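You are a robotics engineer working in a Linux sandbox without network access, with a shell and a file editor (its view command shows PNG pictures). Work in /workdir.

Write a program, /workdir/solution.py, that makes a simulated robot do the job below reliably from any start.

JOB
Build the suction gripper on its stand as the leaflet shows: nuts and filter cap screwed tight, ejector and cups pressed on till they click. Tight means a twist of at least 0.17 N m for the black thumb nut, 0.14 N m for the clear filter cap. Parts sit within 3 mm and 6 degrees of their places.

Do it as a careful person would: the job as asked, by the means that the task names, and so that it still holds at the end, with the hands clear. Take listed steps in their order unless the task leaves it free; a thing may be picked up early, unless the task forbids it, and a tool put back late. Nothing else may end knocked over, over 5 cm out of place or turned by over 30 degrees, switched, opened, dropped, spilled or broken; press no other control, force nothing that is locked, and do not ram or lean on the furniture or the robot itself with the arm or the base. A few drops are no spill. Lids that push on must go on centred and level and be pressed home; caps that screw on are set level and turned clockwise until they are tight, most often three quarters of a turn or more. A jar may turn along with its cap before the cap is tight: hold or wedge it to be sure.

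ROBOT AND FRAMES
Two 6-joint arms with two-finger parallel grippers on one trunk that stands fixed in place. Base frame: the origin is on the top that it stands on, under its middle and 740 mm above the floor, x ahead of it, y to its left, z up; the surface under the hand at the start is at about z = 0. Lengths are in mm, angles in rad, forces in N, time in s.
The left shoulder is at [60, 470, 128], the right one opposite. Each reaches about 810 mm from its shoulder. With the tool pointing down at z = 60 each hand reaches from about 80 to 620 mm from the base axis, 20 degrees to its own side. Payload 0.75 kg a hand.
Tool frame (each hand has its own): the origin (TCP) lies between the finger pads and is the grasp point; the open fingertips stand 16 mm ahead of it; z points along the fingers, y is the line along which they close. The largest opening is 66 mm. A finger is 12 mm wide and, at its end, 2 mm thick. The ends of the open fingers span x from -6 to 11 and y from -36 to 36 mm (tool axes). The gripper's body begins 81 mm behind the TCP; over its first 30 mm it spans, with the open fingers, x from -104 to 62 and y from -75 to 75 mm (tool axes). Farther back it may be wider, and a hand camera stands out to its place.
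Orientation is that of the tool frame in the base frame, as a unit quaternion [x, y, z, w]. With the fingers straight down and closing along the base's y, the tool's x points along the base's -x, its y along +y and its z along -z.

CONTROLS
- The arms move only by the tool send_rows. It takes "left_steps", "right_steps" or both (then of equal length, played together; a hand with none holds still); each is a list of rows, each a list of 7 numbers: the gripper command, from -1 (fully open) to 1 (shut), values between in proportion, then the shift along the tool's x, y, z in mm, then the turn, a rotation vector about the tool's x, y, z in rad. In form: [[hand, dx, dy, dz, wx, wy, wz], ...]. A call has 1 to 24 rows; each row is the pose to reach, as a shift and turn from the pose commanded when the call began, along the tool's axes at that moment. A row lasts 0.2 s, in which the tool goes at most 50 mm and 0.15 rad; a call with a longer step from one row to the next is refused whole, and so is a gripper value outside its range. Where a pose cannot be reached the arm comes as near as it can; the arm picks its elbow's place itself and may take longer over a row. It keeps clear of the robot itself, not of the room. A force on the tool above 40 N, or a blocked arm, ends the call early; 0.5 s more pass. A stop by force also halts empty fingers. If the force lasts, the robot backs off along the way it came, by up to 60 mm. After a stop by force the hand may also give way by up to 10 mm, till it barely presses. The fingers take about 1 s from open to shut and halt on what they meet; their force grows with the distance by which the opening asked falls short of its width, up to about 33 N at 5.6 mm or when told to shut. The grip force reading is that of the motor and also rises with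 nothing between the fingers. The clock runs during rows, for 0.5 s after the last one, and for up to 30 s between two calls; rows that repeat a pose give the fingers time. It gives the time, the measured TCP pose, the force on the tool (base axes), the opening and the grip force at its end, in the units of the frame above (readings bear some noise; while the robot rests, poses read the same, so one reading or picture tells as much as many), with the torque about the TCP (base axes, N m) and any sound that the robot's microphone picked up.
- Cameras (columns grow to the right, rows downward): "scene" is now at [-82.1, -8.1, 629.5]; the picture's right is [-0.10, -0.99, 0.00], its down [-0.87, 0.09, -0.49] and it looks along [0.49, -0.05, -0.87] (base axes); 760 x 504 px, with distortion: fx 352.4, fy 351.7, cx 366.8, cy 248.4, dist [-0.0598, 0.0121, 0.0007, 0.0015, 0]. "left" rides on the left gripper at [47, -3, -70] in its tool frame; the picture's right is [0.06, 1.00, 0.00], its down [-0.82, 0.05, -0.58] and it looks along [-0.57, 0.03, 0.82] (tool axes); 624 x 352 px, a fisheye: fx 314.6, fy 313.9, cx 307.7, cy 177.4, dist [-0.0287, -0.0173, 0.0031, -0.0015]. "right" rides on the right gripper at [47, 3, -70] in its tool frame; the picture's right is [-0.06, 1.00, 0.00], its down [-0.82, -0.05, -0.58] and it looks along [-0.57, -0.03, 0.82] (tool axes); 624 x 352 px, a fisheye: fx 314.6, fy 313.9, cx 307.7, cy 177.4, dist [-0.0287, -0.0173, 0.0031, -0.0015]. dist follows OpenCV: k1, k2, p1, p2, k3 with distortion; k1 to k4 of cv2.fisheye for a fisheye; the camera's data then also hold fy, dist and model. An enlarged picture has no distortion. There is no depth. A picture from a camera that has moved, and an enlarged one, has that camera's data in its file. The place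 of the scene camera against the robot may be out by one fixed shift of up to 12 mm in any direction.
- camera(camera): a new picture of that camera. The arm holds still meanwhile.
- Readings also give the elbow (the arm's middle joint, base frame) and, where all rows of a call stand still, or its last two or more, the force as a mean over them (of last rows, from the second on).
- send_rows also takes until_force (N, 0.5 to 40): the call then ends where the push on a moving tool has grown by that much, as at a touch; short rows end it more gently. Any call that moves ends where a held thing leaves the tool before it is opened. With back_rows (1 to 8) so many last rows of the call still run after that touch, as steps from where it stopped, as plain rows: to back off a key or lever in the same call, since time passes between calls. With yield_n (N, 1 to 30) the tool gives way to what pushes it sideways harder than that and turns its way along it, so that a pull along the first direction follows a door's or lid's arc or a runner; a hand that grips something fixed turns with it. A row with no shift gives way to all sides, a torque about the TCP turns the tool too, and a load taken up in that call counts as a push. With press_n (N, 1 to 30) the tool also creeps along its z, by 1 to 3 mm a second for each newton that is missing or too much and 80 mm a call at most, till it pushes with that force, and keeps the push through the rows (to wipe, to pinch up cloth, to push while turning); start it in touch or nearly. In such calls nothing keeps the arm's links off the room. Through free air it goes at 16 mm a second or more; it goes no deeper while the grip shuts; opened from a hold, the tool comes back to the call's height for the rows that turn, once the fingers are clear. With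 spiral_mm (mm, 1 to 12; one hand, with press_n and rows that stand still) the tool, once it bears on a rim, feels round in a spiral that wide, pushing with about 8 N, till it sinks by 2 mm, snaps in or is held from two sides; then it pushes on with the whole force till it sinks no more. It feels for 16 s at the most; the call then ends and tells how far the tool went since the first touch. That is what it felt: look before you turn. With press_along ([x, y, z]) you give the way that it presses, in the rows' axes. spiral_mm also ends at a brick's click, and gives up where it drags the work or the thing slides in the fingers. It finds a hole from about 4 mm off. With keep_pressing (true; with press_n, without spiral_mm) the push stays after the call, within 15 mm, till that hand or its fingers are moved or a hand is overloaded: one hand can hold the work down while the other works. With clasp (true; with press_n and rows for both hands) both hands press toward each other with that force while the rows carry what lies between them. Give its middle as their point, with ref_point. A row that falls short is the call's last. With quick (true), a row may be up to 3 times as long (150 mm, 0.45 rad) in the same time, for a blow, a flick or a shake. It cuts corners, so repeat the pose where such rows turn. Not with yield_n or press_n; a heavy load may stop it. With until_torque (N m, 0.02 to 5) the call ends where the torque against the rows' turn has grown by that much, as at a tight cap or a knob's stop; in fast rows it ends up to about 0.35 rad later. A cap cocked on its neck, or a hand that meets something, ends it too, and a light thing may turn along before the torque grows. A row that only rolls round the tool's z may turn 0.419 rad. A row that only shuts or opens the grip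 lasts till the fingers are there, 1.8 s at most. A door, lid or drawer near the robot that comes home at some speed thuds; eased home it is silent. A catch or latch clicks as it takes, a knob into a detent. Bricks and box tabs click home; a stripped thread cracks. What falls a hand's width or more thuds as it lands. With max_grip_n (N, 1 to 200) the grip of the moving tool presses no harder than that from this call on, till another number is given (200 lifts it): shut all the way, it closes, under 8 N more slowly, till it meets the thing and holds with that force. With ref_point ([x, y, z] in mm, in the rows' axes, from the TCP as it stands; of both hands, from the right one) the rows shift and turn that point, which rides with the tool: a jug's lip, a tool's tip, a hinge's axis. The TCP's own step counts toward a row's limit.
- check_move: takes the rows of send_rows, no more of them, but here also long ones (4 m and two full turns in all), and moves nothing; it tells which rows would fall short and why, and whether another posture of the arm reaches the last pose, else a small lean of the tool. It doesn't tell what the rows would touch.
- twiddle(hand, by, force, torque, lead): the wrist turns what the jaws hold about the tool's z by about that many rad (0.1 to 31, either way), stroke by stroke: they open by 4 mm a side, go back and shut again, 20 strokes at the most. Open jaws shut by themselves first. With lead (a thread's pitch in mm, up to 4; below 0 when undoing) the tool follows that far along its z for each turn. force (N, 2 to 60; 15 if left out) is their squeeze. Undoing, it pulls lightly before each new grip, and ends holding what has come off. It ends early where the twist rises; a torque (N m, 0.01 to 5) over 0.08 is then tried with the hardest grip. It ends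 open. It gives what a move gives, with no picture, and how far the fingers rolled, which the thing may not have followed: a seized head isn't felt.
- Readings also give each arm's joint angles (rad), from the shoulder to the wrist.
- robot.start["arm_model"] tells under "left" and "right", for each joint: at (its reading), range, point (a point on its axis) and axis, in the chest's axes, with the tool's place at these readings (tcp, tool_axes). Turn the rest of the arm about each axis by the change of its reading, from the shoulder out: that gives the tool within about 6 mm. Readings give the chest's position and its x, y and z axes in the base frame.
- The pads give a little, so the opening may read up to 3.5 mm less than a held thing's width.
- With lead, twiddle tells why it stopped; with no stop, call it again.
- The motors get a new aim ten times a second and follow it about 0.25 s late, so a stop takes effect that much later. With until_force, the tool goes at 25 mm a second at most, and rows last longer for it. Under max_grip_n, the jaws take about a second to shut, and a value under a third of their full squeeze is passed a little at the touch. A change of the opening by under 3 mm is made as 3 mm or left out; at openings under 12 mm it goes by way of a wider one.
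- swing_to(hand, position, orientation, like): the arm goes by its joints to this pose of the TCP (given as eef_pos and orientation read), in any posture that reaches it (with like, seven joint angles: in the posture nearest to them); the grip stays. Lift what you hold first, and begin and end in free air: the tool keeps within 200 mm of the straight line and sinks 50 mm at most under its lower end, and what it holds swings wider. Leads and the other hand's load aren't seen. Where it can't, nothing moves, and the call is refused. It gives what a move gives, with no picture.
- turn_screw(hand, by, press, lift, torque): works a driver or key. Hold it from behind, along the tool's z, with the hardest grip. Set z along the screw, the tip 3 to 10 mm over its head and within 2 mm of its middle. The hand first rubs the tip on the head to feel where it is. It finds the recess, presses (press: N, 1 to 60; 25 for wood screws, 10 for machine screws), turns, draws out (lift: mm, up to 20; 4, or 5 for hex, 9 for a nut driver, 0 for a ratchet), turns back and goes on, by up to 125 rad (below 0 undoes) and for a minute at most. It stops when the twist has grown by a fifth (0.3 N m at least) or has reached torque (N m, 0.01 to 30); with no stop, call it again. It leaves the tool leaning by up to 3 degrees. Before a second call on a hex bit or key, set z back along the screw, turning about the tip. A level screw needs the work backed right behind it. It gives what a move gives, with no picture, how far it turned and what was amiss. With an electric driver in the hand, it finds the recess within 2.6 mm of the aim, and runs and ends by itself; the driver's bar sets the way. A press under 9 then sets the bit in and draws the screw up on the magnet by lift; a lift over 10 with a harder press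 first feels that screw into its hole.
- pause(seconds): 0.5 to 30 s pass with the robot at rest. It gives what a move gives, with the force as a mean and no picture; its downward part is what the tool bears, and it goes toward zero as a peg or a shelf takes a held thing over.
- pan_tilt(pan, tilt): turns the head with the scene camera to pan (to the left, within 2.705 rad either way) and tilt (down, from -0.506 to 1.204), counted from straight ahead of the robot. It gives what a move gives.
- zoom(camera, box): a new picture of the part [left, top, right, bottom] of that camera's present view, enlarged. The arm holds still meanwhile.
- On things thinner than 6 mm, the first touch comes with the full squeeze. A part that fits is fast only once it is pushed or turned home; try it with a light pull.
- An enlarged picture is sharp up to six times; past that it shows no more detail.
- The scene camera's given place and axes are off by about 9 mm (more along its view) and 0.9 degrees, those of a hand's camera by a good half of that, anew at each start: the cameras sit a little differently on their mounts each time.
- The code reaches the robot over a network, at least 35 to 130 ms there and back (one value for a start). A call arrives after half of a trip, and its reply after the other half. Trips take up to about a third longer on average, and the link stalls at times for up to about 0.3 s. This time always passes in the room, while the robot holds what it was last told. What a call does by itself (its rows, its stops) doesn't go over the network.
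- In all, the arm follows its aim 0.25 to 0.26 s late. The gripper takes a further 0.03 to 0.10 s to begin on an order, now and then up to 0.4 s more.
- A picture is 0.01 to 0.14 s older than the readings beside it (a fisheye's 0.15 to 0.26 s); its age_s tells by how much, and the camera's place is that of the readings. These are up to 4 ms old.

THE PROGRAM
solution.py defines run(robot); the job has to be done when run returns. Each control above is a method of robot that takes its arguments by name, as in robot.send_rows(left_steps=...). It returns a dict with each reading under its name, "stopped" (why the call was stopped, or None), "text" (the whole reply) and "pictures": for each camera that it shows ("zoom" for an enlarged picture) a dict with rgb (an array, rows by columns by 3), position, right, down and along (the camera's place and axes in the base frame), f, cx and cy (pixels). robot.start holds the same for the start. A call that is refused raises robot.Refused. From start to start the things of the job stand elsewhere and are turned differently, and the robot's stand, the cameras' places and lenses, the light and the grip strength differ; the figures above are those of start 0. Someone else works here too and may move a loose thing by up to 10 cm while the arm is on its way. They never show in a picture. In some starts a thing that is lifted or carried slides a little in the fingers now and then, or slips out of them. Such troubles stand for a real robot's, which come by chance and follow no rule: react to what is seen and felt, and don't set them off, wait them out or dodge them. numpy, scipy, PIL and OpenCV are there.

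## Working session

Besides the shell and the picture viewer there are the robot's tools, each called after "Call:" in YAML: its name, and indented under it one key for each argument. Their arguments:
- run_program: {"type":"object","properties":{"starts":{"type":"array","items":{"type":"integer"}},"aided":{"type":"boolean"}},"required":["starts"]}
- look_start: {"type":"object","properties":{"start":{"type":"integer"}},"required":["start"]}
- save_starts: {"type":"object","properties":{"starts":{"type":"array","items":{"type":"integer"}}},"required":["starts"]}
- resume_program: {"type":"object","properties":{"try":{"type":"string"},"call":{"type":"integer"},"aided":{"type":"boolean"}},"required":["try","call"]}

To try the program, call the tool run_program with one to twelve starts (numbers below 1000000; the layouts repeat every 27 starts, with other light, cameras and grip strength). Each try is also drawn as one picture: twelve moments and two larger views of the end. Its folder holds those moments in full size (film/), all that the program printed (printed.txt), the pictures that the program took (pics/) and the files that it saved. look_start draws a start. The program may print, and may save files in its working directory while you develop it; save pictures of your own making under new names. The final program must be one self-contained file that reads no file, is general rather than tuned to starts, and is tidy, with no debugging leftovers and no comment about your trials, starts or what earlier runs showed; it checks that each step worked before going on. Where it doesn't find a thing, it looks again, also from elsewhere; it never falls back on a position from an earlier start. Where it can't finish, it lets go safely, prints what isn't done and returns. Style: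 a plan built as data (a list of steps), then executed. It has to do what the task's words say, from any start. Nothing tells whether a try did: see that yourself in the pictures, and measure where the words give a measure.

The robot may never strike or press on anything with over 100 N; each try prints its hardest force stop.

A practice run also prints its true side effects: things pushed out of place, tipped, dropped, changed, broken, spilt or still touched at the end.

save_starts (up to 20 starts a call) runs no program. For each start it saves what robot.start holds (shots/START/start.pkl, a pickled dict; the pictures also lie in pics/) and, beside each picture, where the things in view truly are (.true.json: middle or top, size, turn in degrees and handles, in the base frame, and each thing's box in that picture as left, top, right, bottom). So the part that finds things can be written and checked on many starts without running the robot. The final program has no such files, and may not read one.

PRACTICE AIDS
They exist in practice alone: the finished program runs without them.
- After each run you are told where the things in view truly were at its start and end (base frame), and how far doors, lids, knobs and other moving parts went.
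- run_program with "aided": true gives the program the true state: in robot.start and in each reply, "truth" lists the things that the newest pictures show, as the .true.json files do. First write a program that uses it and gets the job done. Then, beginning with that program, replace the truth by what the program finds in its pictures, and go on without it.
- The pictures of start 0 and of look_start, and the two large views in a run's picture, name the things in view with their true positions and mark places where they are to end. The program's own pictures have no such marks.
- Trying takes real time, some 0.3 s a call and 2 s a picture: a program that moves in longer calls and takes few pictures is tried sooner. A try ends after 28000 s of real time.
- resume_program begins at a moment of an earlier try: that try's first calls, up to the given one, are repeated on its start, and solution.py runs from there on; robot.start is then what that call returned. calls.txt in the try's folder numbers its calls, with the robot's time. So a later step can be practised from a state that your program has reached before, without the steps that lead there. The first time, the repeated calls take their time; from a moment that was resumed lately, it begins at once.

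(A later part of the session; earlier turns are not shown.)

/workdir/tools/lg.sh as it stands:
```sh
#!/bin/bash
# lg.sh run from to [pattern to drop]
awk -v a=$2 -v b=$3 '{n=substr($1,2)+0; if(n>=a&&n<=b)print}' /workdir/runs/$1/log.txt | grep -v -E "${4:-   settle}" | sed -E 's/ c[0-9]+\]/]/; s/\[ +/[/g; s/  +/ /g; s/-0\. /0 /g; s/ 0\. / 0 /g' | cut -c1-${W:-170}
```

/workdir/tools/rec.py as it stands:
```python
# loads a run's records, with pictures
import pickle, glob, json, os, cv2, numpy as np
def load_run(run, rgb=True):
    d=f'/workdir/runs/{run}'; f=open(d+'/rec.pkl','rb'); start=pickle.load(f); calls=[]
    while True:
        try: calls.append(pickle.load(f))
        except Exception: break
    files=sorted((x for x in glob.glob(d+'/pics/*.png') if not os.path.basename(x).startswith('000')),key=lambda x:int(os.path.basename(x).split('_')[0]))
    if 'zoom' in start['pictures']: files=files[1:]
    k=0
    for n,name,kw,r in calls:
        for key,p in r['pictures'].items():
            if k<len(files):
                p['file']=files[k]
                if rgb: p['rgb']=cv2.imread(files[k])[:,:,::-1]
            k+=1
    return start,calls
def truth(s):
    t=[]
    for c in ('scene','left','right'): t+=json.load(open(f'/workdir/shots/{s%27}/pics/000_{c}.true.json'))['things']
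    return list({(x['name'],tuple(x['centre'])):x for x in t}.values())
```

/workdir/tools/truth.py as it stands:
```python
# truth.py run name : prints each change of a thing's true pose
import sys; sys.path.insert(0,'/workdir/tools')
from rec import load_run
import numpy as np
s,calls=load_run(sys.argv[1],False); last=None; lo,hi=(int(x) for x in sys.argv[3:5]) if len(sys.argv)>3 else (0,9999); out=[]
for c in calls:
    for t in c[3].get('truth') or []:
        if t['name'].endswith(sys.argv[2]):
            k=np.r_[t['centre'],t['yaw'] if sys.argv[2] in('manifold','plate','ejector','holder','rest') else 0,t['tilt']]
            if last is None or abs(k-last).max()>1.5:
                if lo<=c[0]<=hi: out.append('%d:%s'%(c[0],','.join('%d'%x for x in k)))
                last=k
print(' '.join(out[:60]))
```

```bash
cd /workdir; cat src/35_things.py src/45_grips.py
```

```text
# ---------------------------------------------------------------- kinds of things, and finding them

ROUND = 24
POOR_SCORE, FAIR_SCORE, GOOD_SCORE = 0.34, 0.45, 0.58
BACKBOARD = 130
SOFT_GRIP, FULL_GRIP = 10, 200


class Kind:
    """A kind of thing: its shape, the patch of paint that gives it away, and the ways it rests on a level top."""

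    def __init__(self, name, shape, paint, patch, mark, count=1, rests=(np.eye(3),), rare=(), folds=1, lift=0):
        self.name, self.shape, self.count, self.folds, self.lift = name, shape, count, folds, lift
        self.paint, self.patch, self.mark = paint, np.array(patch), np.array(mark, float)
        self.small, self.squeeze = shape.radius < 50, SOFT_GRIP if name == "cup" else FULL_GRIP
        self.rests, self.rare = ([self.resting(turn) for turn in turns] for turns in (rests, rare))

    def resting(self, turn):
        """The pose with this turn that has its lowest point at z = 0 and its middle over the origin."""
        middle = turn @ self.shape.middle
        return frame(turn, (-middle[0], -middle[1], -(self.shape.skin @ turn[2]).min()))

    def turned(self, rest, step):
        """The rest in all the headings that can be told apart."""
        folds = self.folds if abs(rest[2, 2]) > 0.99 else 1
        return [frame(rot_z(yaw * DEGREE)) @ rest for yaw in np.arange(0, 360 / folds, step)]

    def like(self, pose, other):
        """Of the poses that look the same as this one, the nearest to the other."""
        turn = pose[:3, :3].T @ other[:3, :3]
        spin, step = np.arctan2(turn[1, 0] - turn[0, 1], turn[0, 0] + turn[1, 1]), 2 * np.pi / self.folds
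        return pose @ frame(rot_z(spin if self.folds == ROUND else round(spin / step) * step))

    def squared(self, pose):
        """A pose that looks the same; a round thing's y axis is made level."""
        side = np.cross(UP, pose[:3, 2]) if abs(pose[2, 2]) < 0.995 else np.array([0.0, 1.0, 0.0])
        return self.like(pose, frame(swing(pose[:3, 1], unit(side)) @ pose[:3, :3])) if self.folds == ROUND else pose


def tipped(*degrees):
    return [rot_x(angle * DEGREE) for angle in degrees]


KINDS = {kind.name: kind for kind in (
    Kind("leaflet", LEAFLET, "light", (420, 40), (0, 20, 0)),
    Kind("manifold", MANIFOLD, "blue", (242, 62), (0, 0, 12), rare=tipped(0)),
    Kind("stand", STAND, "grey", (215, 94), (0, 0, 7)),
    Kind("wide tray", WIDE_TRAY, "pink", (192, 98), (0, 0, 10)),
    Kind("long tray", LONG_TRAY, "pink", (242, 66), (0, 0, 8)),
    Kind("keeper", KEEPER, "light", (148, 52), (0, 0, 8), rare=tipped(0), folds=2, lift=12),
    Kind("ejector", EJECTOR, "yellow", (14, 14), (0, 9.7, 47), 1,
         [rot_y(np.pi / 2), rot_y(-np.pi / 2), np.eye(3)], tipped(90, -90)),
    Kind("cup", CUP, "red", (20, 20), (0, 0, 15), 4, tipped(0, 88, 180), tipped(60, 120), ROUND),
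    Kind("plunger", PLUNGER, "yellow", (14, 14), (0, 0, 15), 4, tipped(0), tipped(30, 55, 78, 98), ROUND),
    Kind("cap", CAP, "grey", (32, 32), (0, 0, 20), 1, tipped(0), tipped(92, 180), ROUND),
    Kind("nut", NUT, "dark", (20, 20), (0, 0, 10), 2, tipped(0, 90, 180), tipped(45), ROUND),
    Kind("filter", FILTER, "light", (14, 14), (0, 0, 17), 1, tipped(0), tipped(90), ROUND))}


class Thing(Body):
    def __init__(self, kind, pose):
        super().__init__(kind.shape, pose)
        self.kind, self.origin, self.score, self.fitted, self.lost = kind, pose, 0.0, False, False


class Relief:
    """The height of what stands on the bench, cell by cell."""

    CELL, CORNER, SIZE = 2.0, np.array([-260.0, -760.0]), (540, 760)

    def __init__(self, bodies):
        heights = np.zeros(self.SIZE, np.float32)
        for body in bodies:
            skin = body.skin
            np.maximum.at(heights, self.cells(skin), skin[:, 2].astype(np.float32))
        self.widened = {0: cv2.morphologyEx(heights, cv2.MORPH_CLOSE, np.ones((3, 3), np.uint8))}

    def cells(self, points):
        cells = ((points[..., :2] - self.CORNER) / self.CELL + 0.5).astype(int)
        return tuple(np.clip(cells[..., k], 0, size - 1) for k, size in enumerate(self.SIZE))

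    def grown(self, margin):
        """The greatest height within the margin of each cell; a margin below 0 gives the least."""
        if margin not in self.widened:
            size = 2 * round(abs(margin) / self.CELL) + 1
            disc = cv2.getStructuringElement(cv2.MORPH_ELLIPSE if size < 30 else cv2.MORPH_RECT, (size, size))
            self.widened[margin] = (cv2.dilate if margin > 0 else cv2.erode)(self.widened[0], disc)
        return self.widened[margin]

    def at(self, points, margin=0):
        return self.grown(margin)[self.cells(points)]


def level_grid(middle, reach, cell):
    marks = np.arange(-reach, reach + cell / 2, cell)
    return np.stack(np.meshgrid(marks + middle[0], marks + middle[1], middle[2:], indexing="ij"), -1)[:, :, 0]


def patches(view, kind, middle, reach):
    """Where the picture shows a patch of the kind's paint and size: points and headings, the clearest first."""
    cell = 2.0 if kind.small else 4.0
    grid = level_grid((*middle[:2], kind.mark[2] + kind.lift), reach, cell)
    pixels = view.project(grid)
    paint = view.sample(view.paint(kind.paint), pixels) * view.holds(pixels)
    inner, outer = (tuple(((kind.patch[::-1] + rim) / cell / 2).astype(int) * 2 + 1) for rim in (-2, 6 * cell))
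    share, size, found = np.prod(inner) / np.prod(outer), len(grid), []
    for yaw in (0,) if kind.small else range(0, 180, 3):
        turning = cv2.getRotationMatrix2D(((size - 1) / 2,) * 2, -yaw, 1)
        turned = cv2.warpAffine(paint, turning, (size, size))
        inside = cv2.blur(turned, inner)
        contrast = inside - 0.85 * (cv2.blur(turned, outer) - share * inside) / (1 - share)
        peaks = (contrast > 0.22) & (contrast >= cv2.dilate(contrast, np.ones((9, 9))))
        for row, column in np.argwhere(peaks):
            point = grid[size // 2, size // 2] + rot_z(yaw * DEGREE) @ (grid[row, column] - grid[size // 2, size // 2])
            found.append((contrast[row, column], point, yaw * DEGREE))
    return [(point, yaw) for _, point, yaw in sorted(found, key=lambda entry: -entry[0])]


class Bench:
    """Everything known about the bench and what stands on it."""

    def __init__(self):
        self.fixtures = [Body(ARM_BASE, shift(*shoulder[:2])) for shoulder in SHOULDERS.values()]
        self.fixtures.append(Body(MAST, np.eye(4)))
        self.things, self.low, self.high = [], Relief.CORNER, np.array([800.0, 750.0])

    def bodies(self, without=()):
        return [body for body in self.fixtures + self.things if body not in without]

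    def named(self, name):
        return [thing for thing in self.things if thing.kind.name == name]

    def loose(self, name):
        return [thing for thing in self.named(name) if not thing.fitted]

    def landmarks(self):
        return [thing for thing in self.things if not thing.kind.small and thing.kind.name != "leaflet"]

    def relief(self, without=()):
        """The relief of all that is known, with a wall to the right of the bench and a board behind it."""
        relief = Relief(self.bodies(without))
        far, right = relief.cells(np.array([self.high[0], self.low[1]]))
        relief.widened[0][far:], relief.widened[0][:, :right] = BACKBOARD, 2000
        return relief

    def trace(self, view):
        """Take the edges of the bench top from a picture of all of it."""
        grid = level_grid((300, 0, 0), 760, 4)
        pixels = view.project(grid)
        green = (view.sample(view.paint("bench"), pixels) > 0.6) & view.holds(pixels)
        green = cv2.morphologyEx(green.astype(np.uint8), cv2.MORPH_OPEN, np.ones((7, 7), np.uint8))
        _, labels, sizes, _ = cv2.connectedComponentsWithStats(cv2.dilate(green, np.ones((25, 25), np.uint8)))
        top = grid[(green > 0) & (labels == 1 + sizes[1:, cv2.CC_STAT_AREA].argmax())][:, :2]
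        self.low, self.high = top.min(0), top.max(0)

    def inset(self, points):
        """How far points lie inside the bench's edges."""
        return np.minimum(points[..., :2] - self.low, self.high - points[..., :2]).min(-1)

    def candidates(self, view, kind, known, middle=(280, 0), reach=680, rare=False):
        """Things of this kind that the picture may show among the known bodies, each with its score."""
        slabs = [body for body in known if isinstance(body, Thing) and not body.kind.small]
        ground = Relief(slabs)
        tops = {round(body.pose[2, 3] + solid.corners[:, 2].max()) for body in slabs
                for solid in body.shape.solids if isinstance(solid, Prism)}
        levels = sorted(top for top in tops | {0} if top < 70) if kind.small or rare else [kind.lift]
        screens = [body for body in (*known, *view.covers) if body not in slabs or body.kind.name == "leaflet"]
        found, tried, wanted = [], [], kind.count - sum(body in known for body in self.named(kind.name))
        for point, yaw in patches(view, kind, middle, reach):
            if len(tried) > (24 if kind.small else 8) or sum(thing.score > GOOD_SCORE for thing in found) >= wanted:
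                break
            if (self.inset(point) < 3 or any(norm(point - other) < 0.6 * kind.patch[1] for other in tried)
                    or any(view.behind(point[None], body, 40 * kind.small)[0] for body in screens)):
                continue
            tried.append(point)
            near = [body for body in known if norm(body.middle - point) < body.shape.radius + kind.shape.radius + 90]
            guesses = []
            for rest, level in itertools.product(kind.rare if rare else kind.rests, levels):
                mark = view.on_level(view.project(point), level + apply(rest, kind.mark)[2])
                if (kind.small or rare) and not ground.at(mark, -14) - 2 < level < ground.at(mark, 14) + 2:
                    continue
                turns = kind.turned(rest, 300 / kind.shape.radius) if kind.small else [frame(rot_z(yaw + a)) for a in (0, np.pi)]
                poses = [shift(*(mark - apply(turn, kind.mark))) @ turn for turn in turns]
                guesses.append(self.best_guess(view, kind, poses, near))
                guesses[-1].score -= self.misfit(guesses[-1], ground) / 2
            guesses = [guess for guess in sorted(guesses, key=lambda guess: -guess.score)[:4] if guess.score > 0.27]
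            for thing in guesses:
                lift, lean = (kind.shape.radius / 14, 8) if rare else (0.05, 0.05)
                fit([view], [thing], {thing: tied(thing, (4, 4, lift, lean, lean, 10))}, near, (7, 4, 2))
                thing.score = score(view, thing, near) - 0.05 * rare - self.misfit(thing, ground)
            if guesses:
                found.append(max(guesses, key=lambda guess: guess.score))
                screens += [found[-1]] * (found[-1].score > GOOD_SCORE)
        return found

    @staticmethod
    def best_guess(view, kind, poses, near):
        scale, step = view.scale(poses[0][:3, 3]), 2.0 if kind.small else 3.0
        moves, best = shifts(8 * step, step), Thing(kind, poses[0])
        for pose in poses:
            scores = agreement(view, [Body(kind.shape, pose)], moves, 0.6 * step * scale, near)
            if scores.max() > best.score:
                best.pose, best.score = moves[scores.argmax()] @ pose, scores.max()
        return best

    @staticmethod
    def misfit(thing, ground):
        """A penalty for sinking into what is known, or for floating beside it."""
        skin = thing.skin
        sunk = (ground.at(skin, -2) - skin[:, 2]).max()
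        afloat = skin[:, 2].min() - ground.at(thing.middle, 4) if thing.kind.small else 0
        return float(np.clip(max(sunk, afloat) - 2.5, 0, 6) * 0.04)

    def lacks(self, kind):
        return len(self.named(kind.name)) < kind.count

    def add_best(self, view, candidates):
        """Take in the best candidates that don't overlap what is there, up to each kind's count."""
        for thing in sorted(candidates, key=lambda candidate: -candidate.score):
            peers = [other for other in self.things if other.kind.small == thing.kind.small]
            taken = any(overlap(view, thing, other) or other.fitted and overlap(view, other, thing) for other in peers)
            if thing.score > FAIR_SCORE and self.lacks(thing.kind) and not taken:
                self.things.append(thing)

    def add_hinted(self, view, hints):
        """Take in the best of these guesses at a missing thing, if the picture bears it out."""
        known = self.bodies()
        things = [Thing(hint.kind, hint.pose) for hint in hints
                  if self.lacks(hint.kind) and view.share_seen(hint, known) > 0.3]
        for thing in things:
            thing.score = pursue(view, thing, [(1.5, 1.5, 3, 1, 1, 1)], np.eye(3), known, GOOD_SCORE)
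        self.things += sorted((thing for thing in things if thing.score > FAIR_SCORE), key=lambda t: t.score)[-1:]

    def find(self, view, kinds, **region):
        """Take in the missing things of these kinds that the picture shows; large ones first, rare rests last."""
        groups = [[kind] for kind in kinds if not kind.small] + [[kind for kind in kinds if kind.small]]
        for group, rare in itertools.product(groups, (False, True)):
            self.add_best(view, [thing for kind in group if self.lacks(kind)
                                 for thing in self.candidates(view, kind, self.bodies(), rare=rare, **region)])

    def update(self, view, hints):
        """Drop the loose things that are gone from their places, and find them again."""
        self.things = [thing for thing in self.things if not thing.lost]
        known = self.bodies()
        self.things = [thing for thing in self.things
                       if thing.fitted or score(view, thing, known) > GOOD_SCORE or view.share_seen(thing, known) < 0.4]
        self.add_hinted(view, hints)
        self.find(view, KINDS.values())


def overlap(view, thing, other):
    """Whether the picture shows the thing's mark, or most of it, in the same place as the other."""
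    shared = view.behind(apply(thing.pose, np.vstack([thing.kind.mark, thing.shape.dots])), other, 80)
    return shared[0] or shared.mean() > 0.5
# ---------------------------------------------------------------- ways to hold the parts, and routes to their seats

PAD_X = 3.0
HOVER = 55.0
PLAYS = ((7.0, 0.0), (4.5, 0.2), (2.5, 1.8))
CROWDING = ((16, 0.1), (10, 0.3), (6, 0.8), (4, 2.0), (2, 5.0), (0, np.inf))
RELAY_COST, END_ON_COST = 3.5, 4.0
SHARED_SPOT = np.array([170.0, 0.0])

# A hold: the point between the pads, how far it lies along the tool's z, the part's width there, the turn that lays
# the part's y along the line on which the fingers close, their greatest lean about that line (degrees), and a cost.
Hold = collections.namedtuple("Hold", "point depth width turn lean cost")
ACROSS, FLAT, ENDS = np.eye(3), rot_z(np.pi / 2), rot_x(np.pi / 2)
HOLDS = {
    "manifold": [Hold((0, 0, 10), 11.5, 56, ACROSS, 30, 0), *[Hold((x, 0, 10), 11.5, 56, ACROSS, 15, 4) for x in (-22, 22)]],
    "plunger": [Hold((0, 0, 36), 6, 9.6, ACROSS, 180, 0), Hold((0, 0, 23), 13, 10, ACROSS, 180, 2),
                Hold((0, 0, 47), 10, 10, ACROSS, 30, 2), Hold((0, 0, 27.5), 13.5, 55, ENDS, 0, 6)],
    "keeper": [Hold((0, 0, 4), 11, 52, ACROSS, 30, 0), Hold((0, 0, 4), 14, 52, ACROSS, 8, 2)],
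    "nut": [Hold((0, 0, 10), 9.5, 23.4, ACROSS, 180, 0), Hold((0, 0, 10.5), 13, 23.4, ACROSS, 180, 0.9),
            Hold((0, 0, 7.5), 9, 15, ENDS, 0, 1)],
    "filter": [Hold((0, 0, 13), 8, 14, ACROSS, 180, 0), Hold((0, 0, 13), 13, 14, ACROSS, 180, 1),
               Hold((0, 0, 11), 12, 22, ENDS, 0, 2)],
    "cap": [Hold((0, 0, 23), 6, 31.6, ACROSS, 180, 0), Hold((0, 0, 24), 12, 31.6, ACROSS, 180, 0.8),
            Hold((0, 0, 18), 6, 36, ENDS, 0, 2)],
    "ejector": [Hold((0, 0, 24), 8, 40, ACROSS, 180, 0), Hold((0, 0, 24), 12, 40, ACROSS, 180, 0.5),
                Hold((0, 0, 28), 10, 18, FLAT, 180, 0.3), Hold((0, 7, 28), 11, 56, ENDS, 180, 3)],
    "cup": [Hold((0, 0, 17), 8, 21, ACROSS, 180, 0), Hold((0, 0, 17), 12, 21, ACROSS, 180, 0.6),
            Hold((0, 0, 4), 11, 14, ACROSS, 180, 2.5), Hold((0, 0, 13.5), 10, 27, ENDS, 0, 2)]}

Move = collections.namedtuple("Move", "cost arm thing hold grip destination final")


@functools.cache
def grips_of(kind):
    """Tool poses in the part's frame, by hold and by spin about its axis, and the hold that each row belongs to."""
    grips = []
    for hold in HOLDS[kind.name]:
        leans = [angle for angle in np.arange(-180, 180, 7.5) if abs(angle) <= hold.lean]
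        for angle, flip in itertools.product(leans, (0, np.pi) if kind.folds == 1 or not hold.lean else (0,)):
            turn = hold.turn @ rot_y(angle * DEGREE) @ FINGERS_DOWN @ rot_z(flip)
            grips.append((frame(turn, hold.point - turn @ (PAD_X, 0, hold.depth)), hold))
    tools, holds = zip(*grips)
    spins = np.array([frame(rot_z(2 * np.pi * k / kind.folds)) for k in range(kind.folds)])
    return spins @ np.array(tools)[:, None], holds


def crowding(relief, poses, points, wider, under):
    """For each pose, a cost that grows as its points come near what stands on the bench."""
    world = points @ poses[:, :3, :3].transpose(0, 2, 1) + poses[:, None, :3, 3]
    cells, costs = relief.cells(world), np.zeros(len(poses))
    for margin, cost in CROWDING:
        costs[(relief.grown(margin + wider)[cells] > world[..., 2] - under).any(1)] = cost
    return costs


def hand_crowding(relief, tools, opening, spare=0):
    blades, body = hand_points(round(opening))
    return np.maximum(crowding(relief, tools, blades, spare, 1.5 + spare), crowding(relief, tools, body, 6, 6 + spare))


def arm_strain(relief, arm, joints):
    """For each posture, a cost that grows near the end of the reach; infinite out of range or in collision."""
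    _, elbows, wrists = arm.layout(joints)
    forearm = np.linspace(elbows, wrists, 6, axis=1)
    blocked = (relief.at(forearm, 56) > forearm[..., 2] - 50).any(1) | ~in_range(joints)
    cramped = np.minimum(joints - JOINTS_LOW, JOINTS_HIGH - joints) / [0.2, 0.1, 0.5, 0.3, 0.3, 0.3]
    return np.where(blocked, np.inf, (np.clip(1 - cramped, 0, 1) ** 2).sum(1) * 1.5)


def opening_costs(relief, tools, width, plays=PLAYS):
    """For each play between the open fingers and the part, what it costs to have the hand at these poses."""
    return np.array([hand_crowding(relief, tools, min(width + 2 * play, WIDEST)) + cost for play, cost in plays])


def best_opening(relief, tool, width):
    return min(width + 2 * PLAYS[opening_costs(relief, tool[None], width).argmin()][0], WIDEST)


def tool_costs(relief, arms, tools, widths, plays=PLAYS[1:], headroom=HOVER):
    """What it costs each arm to come down on each of these tool poses, round parts of these widths."""
    tilt, roll = np.arccos(np.clip(-tools[:, 2, 2], -1, 1)) / (50 * DEGREE), np.abs(tools[:, 2, 1]) / DEGREE
    common = np.where((tilt < 1.25) & (roll < 22), 0.6 * tilt ** 2 + tilt ** 4 + (roll / 12) ** 2, np.inf)
    for width in set(widths):
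        chosen = np.isfinite(common) & (widths == width)
        common[chosen] += opening_costs(relief, tools[chosen], width, plays).min(0)
    costs, chosen = np.array([common] * len(arms)), np.isfinite(common)
    for row, arm in zip(costs, arms if chosen.any() else ()):
        row[chosen] += np.max([arm_strain(relief, arm, arm.solve(raised(tools[chosen], h))) for h in (0, headroom)], 0)
    return costs


def grip_costs(relief, arms, kind, pose, **options):
    """What it costs each arm to take the part at this pose by each of its grips."""
    grips, holds = grips_of(kind)
    widths = np.repeat([hold.width for hold in holds], kind.folds)
    return tool_costs(relief, arms, pose @ grips.reshape(-1, 4, 4), widths, **options).reshape(len(arms), len(holds), -1)


def relay_poses(bench, relief, kind):
    """Ways to set a part down on bare places, well apart, where both arms have the best chance of reaching it."""
    grid = level_grid((240, 0, 0), 340, 10).reshape(-1, 3)
    room = np.sum([relief.at(grid, round(kind.shape.radius) + rim) < 1 for rim in (14, 30, 46, 62)], 0)
    spots = []
    for k in np.argsort(np.linalg.norm(grid[:, :2] - SHARED_SPOT, axis=1) / 70 - room):
        if len(spots) < 3 and room[k] and bench.inset(grid[k]) > 90 and all(norm(grid[k] - s) > 80 for s in spots):
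            spots.append(grid[k])
    turns = [turn for rest in kind.rests for turn in kind.turned(rest, 45)]
    return [kind.squared(shift(*spot) @ turn) for spot in spots for turn in turns]


def first_move(bench, arms, thing, seat, depth, failures, direct=True, relays=False):
    """The first move of the cheapest way to bring the thing to its seat: at once, or by way of relays on the bench."""
    kind, relief = thing.kind, bench.relief([thing])
    grips, holds = grips_of(kind)
    hold_costs = np.array([hold.cost for hold in holds])
    thing.pose = kind.squared(thing.pose)
    picks = grip_costs(relief, arms, kind, thing.pose) + hold_costs[:, None]
    for tool in failures:
        misses = np.linalg.norm((thing.pose @ grips - tool)[..., :3, :] * [60, 60, 60, 1], axis=(2, 3))
        picks += 2 * np.exp(-(misses / 40) ** 2)
    ends = [seat] + (relay_poses(bench, relief, kind) if relays else [])
    end_on = kind.small & (grips[:, :, 2, :3] @ unit(arms[0].mount[:3, 3]) > np.cos(20 * DEGREE))
    tables = [grip_costs(relief, arms, kind, seat, headroom=depth + 30) + END_ON_COST * end_on]
    tables += [grip_costs(relief, arms, kind, pose, plays=PLAYS[1:2]) for pose in ends[1:]]
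    best = np.array([table.min(2) for table in tables])
    links = (best[:, None] + best[None] + hold_costs).min((2, 3)) + RELAY_COST
    onward = np.r_[0, links[1:, 0]]
    onward = np.minimum(onward, (links + onward).min(1))
    if not direct:
        onward = np.r_[np.inf, np.minimum(onward[1:], 20)]
    totals = picks.min(2) + best + onward[:, None, None]
    end, side, hold = np.unravel_index(totals.argmin(), totals.shape)
    grip, last = (grips[hold, table[side, hold].argmin()] for table in (picks, tables[end]))
    return Move(totals.min(), arms[side], thing, holds[hold], grip, ends[end] @ last @ inverse(grip), end == 0)


def best_move(bench, arms, things, seat, depth, failures):
    """The cheapest move that brings one of these things nearer to the seat; relays are tried only at need."""
    for relays in (False, True):
        moves = [first_move(bench, arms, thing, seat, depth, failures, relays=relays) for thing in things]
        move = min(moves, key=lambda move: move.cost)
        if move.cost < RELAY_COST + 2:
            break
    return move


def rolled(arm, tool, angle):
    """The tool pose turned about its z, so that the arm's last joint stands at this angle."""
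    return tool @ frame(rot_z(angle - arm.solve(tool)[5]))


def best_stroke(relief, arms, tool, width):
    """The arm that can turn its hand farthest at this pose, and the first and last angle of its last joint."""
    angles, strokes = np.linspace(-2.5, 2.5, 26), []
    for arm in arms:
        tools = np.array([rolled(arm, tool, angle) for angle in angles])
        costs = tool_costs(relief, [arm], tools, np.full(len(tools), width))[0]
        strokes += [(angles[b] - angles[a] - costs[a:b + 1].mean(), arm, angles[a], angles[b])
                    for a, b in itertools.combinations(range(len(angles)), 2)]
    worth, *stroke = max(strokes, key=lambda entry: entry[0])
    if np.isinf(worth):
        raise Trouble("there is no room to turn the hand")
    return stroke


def route(relief, arm, pose):
    """Joint angles at the corners of the best clear way to a true pose, or None."""
    start, ends, ways = arm.pose(), np.array([arm.joints, arm.solve(pose)]), []
    for height, tucked in itertools.product((0, 130, 180, 240, 320), (False, True)):
        tops = arm.solve([raised(end, max(height - end[2, 3], 0)) for end in (start, pose)])
        tops = np.where(in_range(tops)[:, None], tops, ends)
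        inner = arm.solve(frame(FINGERS_DOWN, arm.shoulder * [1, 1, 0] + (300, 0, max(height, 130))))
        hubs = np.where([1, 0, 0, 0, 0, 1], tops, inner) if tucked else []
        corners = np.array([ends[0], tops[0], *hubs, tops[1], ends[1]])
        joints = np.vstack([np.linspace(a, b, int(np.abs(b - a).max() / 0.04) + 2) for a, b in zip(corners, corners[1:])])
        tools = arm.layout(joints)[0]
        away = np.min([np.linalg.norm(tools[:, :2, 3] - end[:2, 3], axis=1) for end in (start, pose)], 0) > 25
        costs = np.zeros(len(tools))
        for spare, chosen, worst in ((0, away | True, 40), (14, away, 3)):
            near = hand_crowding(relief, tools[chosen], arm.opening, spare)
            if arm.part:
                near += crowding(relief, tools[chosen] @ arm.hold, arm.part.shape.dots, spare, spare - 2)
            costs[chosen] += np.minimum(near, worst)
        costs += 40 * np.isinf(arm_strain(relief, arm, joints))
        ways.append((costs.sum() + 0.03 * len(joints), corners[1:]))
    return min(ways, key=lambda way: way[0])
```

```bash
cd /workdir; cat src/25_drawings.py; tools/lg.sh 031_start34 437 525
```

```text
# ---------------------------------------------------------------- drawings (mm; z is up as built)

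PIN_PLACES = ((-43.0, 0.0), (81.0, -20.0))
STUD_PLACES = ((-104.0, 0.0), (18.0, 0.0))
PLUNGER_PLACES = ((-68.0, 16.0), (-18.0, 16.0), (-68.0, -16.0), (-18.0, -16.0))
BOSS_PLACE, POCKET_PLACE = (101.0, 0.0), (59.0, 5.0)
STAND_TOP = 28.0

STAND = Shape(
    block((-108, 107), (-45, 45), (0, 10.6), "grey"),
    block((-93, -23), (-24, 24), (10.6, 27), "light"),
    block((47, 97), (-27, 24), (10.6, 27), "light"),
    block((-130.6, 130.2), (-13, 13), (0, 2.3), "grey"),
    *[Lathe([(3, 27), (3, 40.2), (1.3, 43)], at=place) for place in PIN_PLACES])
MANIFOLD = Shape(
    block((-121, 121), (-28, 28), (0, 20), "blue"),
    Lathe([(12, 20), (12, 27), (11, 28), (3, 28), (3, 37.5), (1.6, 40)], at=BOSS_PLACE),
    *[Lathe([(7, 20), (7, 23), (3, 23), (3, 44), (2, 46)], at=place) for place in STUD_PLACES],
    *[Opening((*place, 20), 5.35) for place in PLUNGER_PLACES],
    *[Opening((*place, 20), 3.5) for place in PIN_PLACES],
    Opening((*POCKET_PLACE, 20), (5.4, 12.4)))
KEEPER = Shape(
    block((-74, 74), (-26, 26), (0, 8), "light"),
    *[Opening((x, y, 8), 5.5) for x in (-25, 25) for y in (-16, 16)],
    *[Opening((x, 0, 8), 3.5) for x in (-61, 61)])
KEEPER_REST = Shape(block((-60, 60), (-17, 17), (0, 12), "pink"))
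LONG_TRAY = Shape(
    block((-120, 120), (-30, 30), (0, 14), "pink"),
    Opening((-2, 0, 14), 8.0), Opening((100, 5, 14), (6.0, 13.0)))
WIDE_TRAY = Shape(
    block((-95, 95), (-45, 45), (0, 18), "pink"),
    *[Opening((x, y, 18), radius) for x in (-69, -23, 23, 69) for y, radius in ((24, 8.0), (-24, 5.7))])
PLUNGER = Shape(
    Lathe([(4.2, 0), (5, 1), (5, 12), (8, 12), (8, 15), (5, 15), (5, 29)], "yellow"),
    Lathe([(4.8, 29), (4.8, 42)]),
    Lathe([(5, 42), (5, 44.5), (3, 46), (3, 52.7), (1.6, 55)], "yellow"))
NUT = Shape(Lathe([(7, 0), (7, 5), (11.8, 5), (11.8, 14.7)], "dark"),
            Opening((0, 0, 14.7), 3.2), Opening((0, 0, 0), 4.0, facing=-1))
FILTER = Shape(Lathe([(7, 0), (7, 22)], "grey"), Opening((0, 0, 22), 3.5), Opening((0, 0, 0), 3.5, facing=-1))
CAP = Shape(Lathe([(16.3, 0), (16.3, 13.4)], "dark"), Lathe([(15.9, 13.4), (15.9, 34.3)], "grey"),
            Opening((0, 0, 0), 12.5, facing=-1), rough=[Lathe([(12, 34), (12, 36)])])
CUP = Shape(Lathe([(7, 0), (7, 11), (10.5, 14), (8.1, 17), (10.5, 20), (8.1, 22.5), (11, 27)], "red"),
            Opening((0, 0, 0), 3.2, facing=-1))
EJECTOR = Shape(
    block((-9, 9), (-20, 20), (8, 37), "grey"), block((-5, 5), (-7, 17), (0, 8), "dark"),
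    Lathe([(6.9, 37), (6.9, 55.5)], "yellow", at=(0, 9.7)),
    Lathe([(5.2, 37), (5.2, 44), (4.3, 44), (4.3, 53)], at=(0, -10.7)),
    Lathe([(4.6, 53), (4.6, 56)], "blue", at=(0, -10.7)))
LEAFLET = Shape(Prism([(x, y, z) for x in (-210, 210) for y, z in ((0, 0), (146, 265), (193, 0))], "light"), spacing=3)
ARM_BASE = Shape(
    Prism([(a * x, b * y, z) for x, y in ((101.6, 42.1), (42.1, 101.6))
           for a in (-1, 1) for b in (-1, 1) for z in (0, 7.5)], "dark"),
    block((-140, -60), (-55.3, 55.3), (0, 7.5), "dark"),
    rough=[Lathe([(68, 7), (68, 128)]), block((-200, -62), (-47, 47), (0, 70))], spacing=3)
MAST = Shape(
    Lathe([(54, 0), (54, 12)], at=(4, 0)), block((-42, 46), (-42, 42), (0, 70)),
    Prism([(x, y, z) for x, z in ((-40, 70), (30, 70), (-125, 420), (-60, 420)) for y in (-24, 24)]), spacing=3)


@functools.cache
def hand_shape(opening):
    """A hand in its tool frame, with its fingers so many mm apart."""
    blade = [(x, y, z) for z, xs, ys in ((16, (-1.6, 8.5), (0, 1.5)), (-25, (-16.5, 16.5), (4.3, 19.3)))
             for x in xs for y in ys]
    root = [(x, y, z) for z, half, outer in ((-24, 16.5, 20), (-38, 24, 29), (-81, 30, 29))
            for x in (-half, half) for y in (4.5, outer)]
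    blades, roots = ([Prism([(x, side * (y + opening / 2), z) for x, y, z in corners], "dark") for side in (-1, 1)]
                     for corners in (blade, root))
    spur = Prism([(x, y, z) for x, z in ((-102, -96), (-64, -114), (-73, -134), (-111, -117)) for y in (-21, 21)])
    palm = [block((-28, 28), (-66, 66), (-105, -81)), block((-32, 32), (-32, 32), (-200, -105)), spur]
    return Shape(*blades, rough=[*roots, *palm], spacing=16)


@functools.cache
def hand_points(opening):
    """Points on the fingers' blades, and on the rest of the hand with its camera."""
    solids = [*hand_shape(opening).solids, block((32, 62), (-14, 14), (-105, -62))]
    return [np.vstack([solid.skin(step) for solid in group]) for group, step in ((solids[:2], 5), (solids[2:], 18))]
[437 741s] STEP 12 put on the filter
[437 741s] plan right filter 0.70 [181. -78. 11.] final w 14 tilts [0, 0]
[438 744s] move right cost 0.90 [183. -76. 76.] [1.5 1.8 5.5 1.1 -0.5 0.2]
[439 744s] localise 0.83 mswlk [-1.8 2.2 0.7 0 0.1 0.2]
[439 744s] refind filter [0.69] [0.5 -0.4 -0.1 -0.2 -0.7 0 ] TRUE+0.9,-0.1,+0.1/t0~0
[442 749s] refind filter [0.74] [-0.8 -0.8 -0.3 0.2 -0.3 0 ] TRUE+1.7,+0.7,+0.4/t0~0
[443 751s] at grip [1.7 0.5 1.8 -0.2 0 0 ]
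[444 752s] shut 12.00 33.00 [1.6 0.5 1.4 -0.1 0.1 -0.1]
[445 752s] refind filter [0.6] [2.2 1.8 -1.8 -0.9 0.9 0 ] TRUE-0.2,-2.7,+3.5/t2~0
[447 759s] move right cost 0.96 [296. -72. 122.] [0 2.4 6.7 1.1 -0.6 0.1]
[448 759s] localise 0.81 mswlk [0.1 0 0 0 0.1 0.2]
[448 759s] follow filter 0.98 [97.8] 12.00
[448 759s] line up [-0.1 3.1 48.4 1. -0.5 0 ] TRUE-2.8,+1.2,+3.6/t3~1
[452 766s] localise 0.84 mswlk [0.1 -0.2 -0.4 -0.1 0 0.2]
[452 766s] follow filter 0.91 [92.5] 12.00
[452 766s] line up [-0.1 1. 22.7 0.2 0.1 0 ] TRUE-2.8,+1.1,+4.4/t3~0
[454 768s] localise 0.83 mswlk [0.1 -0.4 -0.6 -0.1 0 0.2]
[454 768s] follow filter 0.89 [89.9] 12.00
[454 768s] line up [-0.5 -0.3 17.5 -0.1 0 0. ] TRUE-2.5,+1.3,+3.6/t3~0
[455 770s] lower 4.50 [0.1 -0.8 -4.7 0.1 -0.1 0 ] [-0.5 0.5 1.3]
[456 771s] lower 9.00 [0 -0.9 -9.5 0.1 -0.1 -0.1] [0.5 0.3 1.2]
[457 772s] lower 13.50 [1.9 -1.2 -13.8 0.2 -0.3 -0.1] [0.6 1.5 3.7]
[458 774s] lower 18.00 [2. -1.2 -16.5 0 -0.2 -0.1] [-0.7 -0.8 6.9]
[459 775s] lower 22.50 [2.7 -1.1 -18.5 0.1 -0.3 -0.2] [-1.3 -1.8 9.1]
[460 776s] lower 27.00 [2.8 -1.2 -21.1 0.2 -0.3 -0.2] [-3.2 -4.1 16. ]
[461 777s] lower 31.50 [2.8 -1.2 -21.1 0.3 -0.5 -0.1] [-4.1 -6.9 21.4]
[463 778s] localise 0.89 msl [0.3 -0.2 -1. -0.1 0 0.3]
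[463 778s] follow filter 0.88 [89.9] 12.00
[463 778s] seen filter [2.2 -0.9 -4.4 0 -0.4 0 ] TRUE-3.0,+2.0,+4.5/t3~0
[466 782s] press 8 [1.3 0.7 6.3] [0. 0 -0.1 -0.2 0.1 0 ] 12.00 
[467 784s] press 12 [-0.8 -1.3 13.7] [0. 0 0. 0 0. 0.] 12.00 
[468 786s] press 16 [-0.4 0.1 16.6] [0. 0 0 -0.1 0.1 -0.1] 12.00 
[469 788s] press 20 [0. -0.5 20.9] [0 -0.1 0 0.1 -0.1 0 ] 12.00 
[470 790s] press 24 [0. 0.2 21.2] [0.1 -0.1 -0.2 0.1 0.1 0 ] 12.00 
[471 792s] press 28 [0.9 -0.1 25. ] [0.2 -0.1 -0.7 0 0.2 -0.2] 12.00 
[472 794s] press 32 [0.5 1. 30.8] [0.1 0.1 -2.8 -0.1 0.2 -0.1] 12.00 
[473 796s] press 0 [-0.1 -1.4 0 ] [-0.2 0.3 -0.1 0.2 0 -0.2] 12.00 
[474 796s] localise 0.86 msl [0 -0.4 -1.1 -0.1 0 0.3]
[474 796s] follow filter 0.26 [81.9 81.9 81.9] [-0.3 0.1 4. 1.2 2.4 0.1] 12.00
[474 796s] seen filter [1.8 -1. -4.2 1.1 2.6 0 ] TRUE-2.3,+1.3,+4.3/t0~2
[476 799s] localise 0.50 mswlk [0. -1. -0.1 0.3 -0.7 0.3]
[476 799s] follow filter 0.86 [87.2 87.2 87.2] 12.00
[476 799s] line up [-0.8 3.5 23. 2. 1.9 0 ] TRUE-1.5,-1.1,+3.1/t0~2
[480 806s] localise 0.53 mswlk [-0.1 -0.4 -1.7 -0.1 -0.8 0.6]
[480 806s] follow filter 0.23 [84.6 84.6 84.6] [0.2 -0.3 -1.1 -3.9 -3.9 0.1] 12.00
[480 806s] line up [-0.4 1.7 17.4 -3.9 -4.1 0 ] TRUE-1.7,-0.4,+5.7/t8~5
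[484 814s] localise 0.53 mswlk [1.9 -0.7 0 0.1 0.4 0.2]
[484 814s] follow filter 0.89 [89.9] 12.00
[484 814s] line up [-0.2 1.2 19.1 0.2 1.4 0 ] TRUE-3.0,-0.1,+4.0/t2~1
[486 816s] localise 0.49 mswlk [2.3 -0.7 0.5 0.5 -0.2 1.1]
[486 816s] follow filter 0.84 [87.2 87.2 76.7] 12.00
[486 816s] line up [0.2 1. 17.7 0.5 -0.7 0 ] TRUE-3.9,+1.2,+3.4/t4~0
[487 818s] lower 4.50 [1.9 -0.5 -0.5 0.1 -0.2 -0.1] [0.6 8.3 2.7]
[489 819s] localise 0.41 mswlk [0.7 0.1 -0.8 0.1 0.1 -0.1]
[489 819s] follow filter 0.83 [84.6 84.6 79.3] 12.00
[489 819s] seen filter [2.1 0.8 17.1 0.6 -0.8 0 ] TRUE-4.9,+0.4,+3.0/t4~0
[490 824s] circle filter 1 -1.35 [0.8 8.9 3. ]
[491 830s] circle filter 3 -2.16 [0.6 8.7 2.5]
[493 832s] lower 4.50 [0.1 0 0. 0 0 0.1] [-0.6 6.6 3.8]
[495 833s] localise 0.38 mslk [-0.1 -0.6 -1.1 0 0 0.2]
[495 833s] follow filter 0.84 [87.2 87.2 76.7] 12.00
[495 833s] seen filter [4. 0.1 14.8 0.5 -1. 0 ] TRUE-5.7,+0.1,+3.3/t4~1
[496 839s] circle filter 1 -0.34 [1.2 11.5 6.7]
[497 844s] circle filter 3 -0.75 [1.1 8.9 3.7]
[498 850s] circle filter 5 -8.63 [1.6 10.9 -3. ]
[500 852s] lower 4.50 [0.3 -0.7 -2.5 0.1 -0.1 0 ] [0.5 10.6 -2.5]
[501 853s] lower 9.00 [1. -0.8 -3.3 0.2 -0.1 0 ] [-1.1 8.6 6.3]
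[503 854s] localise 0.87 msl [-0.4 0.1 -1.3 -0.1 0 -0.1]
[503 854s] follow filter 0.71 [87.2] [0. 0.5 0.2 2.2 0.9 0.1] 12.00
[503 854s] seen filter [1.7 -1.6 1.2 1.4 -0.2 0 ] TRUE-2.6,+1.9,+4.9/t2~1
[506 858s] press 8 [-0.9 -1. 6.5] [-0.1 0.3 -1.1 0.3 0.1 -0.3] 12.00 
[507 860s] press 12 [1. 1.4 8.3] [0. -0.7 -2.4 -0.1 0.1 0 ] 12.00 
[508 862s] press 16 [0.3 1.6 15.4] [0. 0.3 -1.7 0 0 -0.2] 12.00 
[509 864s] press 20 [-0.2 -0.5 19.3] [0. 0 0. 0 0. 0.] 12.00 
[510 866s] press 24 [1.3 1. 25.7] [0.2 -0.2 -0.8 0.1 0.1 -0.1] 12.00 
[511 868s] press 28 [0.5 -0.3 24.6] [0. 0 0 0.1 0.1 0 ] 12.00 
[512 870s] press 32 [0.2 1.5 31.2] [0. 0 0. 0 0. 0.] 12.00 
[513 872s] press 0 [-0.4 -0.8 3.8] [-0.2 0.2 -0.1 0.1 0.1 -0.2] 12.00 
[514 872s] localise 0.89 msl [-0.2 0.5 -1.1 -0.1 0 -0.1]
[514 872s] follow filter 0.67 [84.6 84.6 79.3] [-0.4 0 0.9 0.1 2.2 -0.1] 12.00
[514 872s] seen filter [1.5 -1.5 -4.2 1.9 2.4 0 ] TRUE-1.8,+1.9,+4.3/t0~3
[516 875s] localise 0.51 mswlk [-1. -0.6 -0.6 0.1 -0.6 0 ]
[516 875s] follow filter 0.91 [89.9] 12.00
[516 875s] line up [-0.5 5. 22.1 2.5 2.1 0 ] TRUE-0.9,-1.4,+4.0/t1~3
[520 882s] localise 0.27 mswlk [-0.2 -0.9 0.3 -0.1 1.1 0 ]
[520 882s] follow filter 0.16 [89.9] [0.5 -0.3 -0.8 -3.2 -6.9 -0.3] 12.00
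[520 882s] line up [1.9 1. 22. -2.5 -7.4 0 ] TRUE+16.6,+3.6,+4.2/t10~7
[524 889s] localise 0.25 mswlk [-0.7 -0.6 -0.1 0.2 0.2 0 ]
[524 889s] follow filter 0.48 [97.8] [0.4 -0.1 0.1 -2.1 -3. -0.2] 12.00
[524 889s] line up [0.2 0.6 19.7 -2. -3. 0 ] TRUE+44.4,+16.1,+3.4/t5~3
[525 891s] lower 4.50 [0.8 0.3 -0.7 0.2 -0.2 0.1] [1. 0.8 16.1]
```

```bash
cd /workdir; tools/lg.sh 031_start35 560 645 "   settle|follow"; python3 tools/truth.py 031_start35 cap 560 645 | tail -20
```

```text
[561 1000s] refind cap [0.66] [-0.1 -0.2 0.1 -0.3 -0.2 0 ] TRUE+0.6,-0.1,-0.1/t0~1
[562 1002s] at grip [0.5 -0.9 0.4 0.1 0.5 0 ]
[563 1003s] shut 30.70 32.70 [0.5 -1.2 0.4 0 0.5 0.2]
[564 1003s] refind cap [0.6] [0.1 -0.2 0.7 -0.1 0.3 0 ] TRUE+0.2,-0.5,-0.9/t0~1
[566 1011s] move right cost 0.69 [297. -71. 137.] [-2. -1.3 -6.7 -0.5 0.4 0.6]
[567 1011s] localise 0.89 mswlk [0.2 0.4 0.3 0 0.2 0.4]
[567 1011s] line up [-2. -1.2 53.6 -0.5 0.6 0 ] TRUE-1.1,+0.1,-0.6/t1~0
[570 1016s] localise 0.87 mswlk [0.2 0 -0.1 0.3 0.2 0.4]
[570 1016s] line up [-0.4 -0.4 40. 0.2 0 0 ] TRUE-0.5,+0.5,-1.0/t1~0
[574 1023s] localise 0.87 mswlk [0.2 0.2 0.1 0.3 0.1 0.4]
[574 1023s] line up [0. 0.4 34.5 0.2 -0.1 0 ] TRUE-0.9,+0.6,-0.5/t1~0
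[575 1025s] lower 4.50 [-0.6 -0.8 -4.9 0.1 0 -0.1] [-1.1 1.4 1. ]
[576 1026s] lower 9.00 [-0.4 -0.7 -8.1 0.1 0 -0.1] [-0.5 0.5 1. ]
[577 1028s] lower 13.50 [-0.2 -1.5 -12.6 0 0.1 0.1] [-0.9 0.8 1.4]
[578 1029s] lower 18.00 [0.5 -1. -17.1 0.1 0 -0.1] [-0.9 0.4 0.3]
[579 1030s] lower 22.50 [0.8 -0.7 -21.9 0.1 0 0.1] [0.4 0.2 0.6]
[580 1031s] lower 27.00 [0.8 -0.7 -25.2 0 -0.1 0.1] [0.3 -0.2 0.6]
[581 1032s] lower 31.50 [0.4 -0.8 -29.1 0 0 0.2] [-1.5 0.7 6.8]
[582 1034s] lower 36.00 [0.4 -0.8 -29.2 0.2 0 0.2] [-2.1 -2. 12.3]
[584 1035s] localise 0.85 mswlk [-0.4 0.2 0 0.2 0.1 0.3]
[584 1035s] seen cap [0 -0.5 5.3 0.2 -0.2 0 ] TRUE+0.2,+0.5,-0.3/t0~0
[587 1039s] localise 0.89 mswlk [0. 0.5 0.1 -0.1 0.1 0.2]
[587 1039s] refind cap [0.73] [-0.2 -0.4 0.5 -1.5 -0.2 0 ] TRUE+1.0,+0.6,-0.7/t0~1
[587 1039s] seated cap [-0.1 -0.9 5.8 -1.5 -0.2 0 ] TRUE+0.3,+0.4,-0.7/t0~1
[587 1039s] STEP 14 screw the filter cap tight
[589 1047s] move right cost 2.61 [294. -72. 130.] [-3.5 -0.7 -5.9 -0.6 0.4 0.6]
[590 1047s] localise 0.92 mswlk [0.1 0.1 1.1 0.1 0.2 0.3]
[590 1047s] off [-3.3 0.3 39.8 -0.4 0.7 0.7]
[593 1052s] localise 0.88 mswlk [0 0.2 0.3 0 0 0.3]
[595 1055s] localise 0.87 mswlk [-0.2 0.2 0.1 0 -0.1 0.3]
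[598 1065s] stroke 2.48 30.90 []
[600 1066s] localise 0.97 mswl [-0.1 0.5 -0.3 0.1 0 0.2]
[600 1066s] refind cap [0.77] [0 0.2 -1.8 -0.2 0 0 ] TRUE+0.8,-1.0,+0.1/t0~0
[600 1066s] height 3.95 TRUE+0.1,-0.2,+0.1/t0~0
[602 1070s] localise 0.81 mswlk [-0.1 0.2 0.1 0.1 -0.2 -0.9]
[602 1070s] off [-0.5 -2.7 -2.1 -0.6 0 0.3]
[604 1077s] stroke 2.49 30.00 []
[606 1078s] localise 0.98 mswl [-0.8 0.4 -0.2 0.1 0 0.1]
[606 1078s] refind cap [0.77] [0. 0.2 -1.2 -0.2 -0.1 0 ] TRUE+0.8,-1.0,-0.8/t0~0
[606 1078s] height 2.78 TRUE+0.1,-0.2,-0.8/t0~0
[608 1082s] localise 0.82 mswlk [-0.7 0.2 0.2 0.1 -0.1 -0.6]
[608 1082s] off [0.1 -3.3 -3.7 -0.6 0.1 -0.4]
[611 1087s] localise 0.86 mswlk [-0.7 0.3 0.3 0 0 0.1]
[615 1095s] localise 0.85 mswlk [-0.7 0.4 0.1 -0.1 0 0.1]
[618 1101s] TROUBLE the fingers didn't close on the cap as they should 
[621 1111s] move right cost 2.19 [380. -400. 250.] [0.2 0.8 -4.2 -0.6 0.7 -0.1]
[630 1111s] survey [('leaflet', 0.79, [560.0, 78.0, 133.0]), ('wide tray', 1.01, [259.0, -260.0, 9.0]), ('long tray', 1.0, [379.0, -260.0, 7.0]), ('cup', 0.75, [81.0, -16
[630 1111s] STEP 13 set on the filter cap
[630 1111s] plan right cap 0.60 [295. -73. 68.] final w 31.60 tilts [0, 0]
[631 1117s] move right cost 0.78 [297. -71. 134.] [-1.7 -2.2 -8.3 -0.9 0.6 0 ]
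[632 1117s] localise 0.92 mswlk [-0.1 0.3 0.4 0.1 0 0. ]
[632 1117s] refind cap [0.69] [0.2 0.1 0.5 -0.2 0.3 0 ] TRUE+0.2,-0.5,+0.9/t0~0
[634 1120s] refind cap [0.73] [0.3 -0.1 0.8 -0.5 -0.6 0 ] TRUE-0.1,-0.4,+0.2/t0~0
[635 1122s] at grip [1.4 -1.9 -1.9 0 0.1 0.3]
[636 1124s] shut 31.10 33.70 [-0.9 -0.1 -2.1 0.1 0.1 0.5]
[637 1124s] refind cap [0.68] [-0.4 -0.5 0.7 0.2 0.4 0 ] TRUE+0.5,-0.4,-0.7/t0~0
[639 1129s] move right cost 0.36 [297. -71. 134.] [-3.2 -2.3 -2.4 -0.6 0.4 0.2]
[640 1129s] localise 0.53 mswlk [0.8 1.9 0.8 0.1 0.3 0.1]
[640 1129s] line up [-8.8 -2.9 60.5 -7.9 24.1 0 ] TRUE-36.5,+21.4,-3.7/t25~25
[643 1135s] localise 0.31 mslk [-1.4 -0.2 0.8 0.2 -0.3 0.1]
[643 1135s] sketch lost 0.31 [45.7 52.3 65.4]
[643 1135s] refind cap [0.38, 0.58] [3.7 1. -1.7 -3.8 12.1 0 ] TRUE+0.1,-1.2,-2.2/t20~12
[643 1135s] line up [-0.1 -0.8 38.6 -3.9 12.3 0 ] TRUE-46.6,+17.6,-2.2/t20~12
563:438,-348,18,0,0 565:438,-349,75,0,1 566:292,-73,119,0,1 568:293,-71,105,0,1 571:295,-72,100,0,1 572:293,-71,101,0,0 575:294,-72,95,0,1 576:294,-72,92,0,1 577:294,-73,87,0,1 578:295,-73,83,0,1 579:295,-72,78,0,1 580:295,-72,75,0,1 581:295,-72,71,0,0 604:295,-73,68,0,0 638:295,-73,118,0,17 639:294,-74,121,0,25 641:297,-72,102,0,20 644:295,-71,99,0,19
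```

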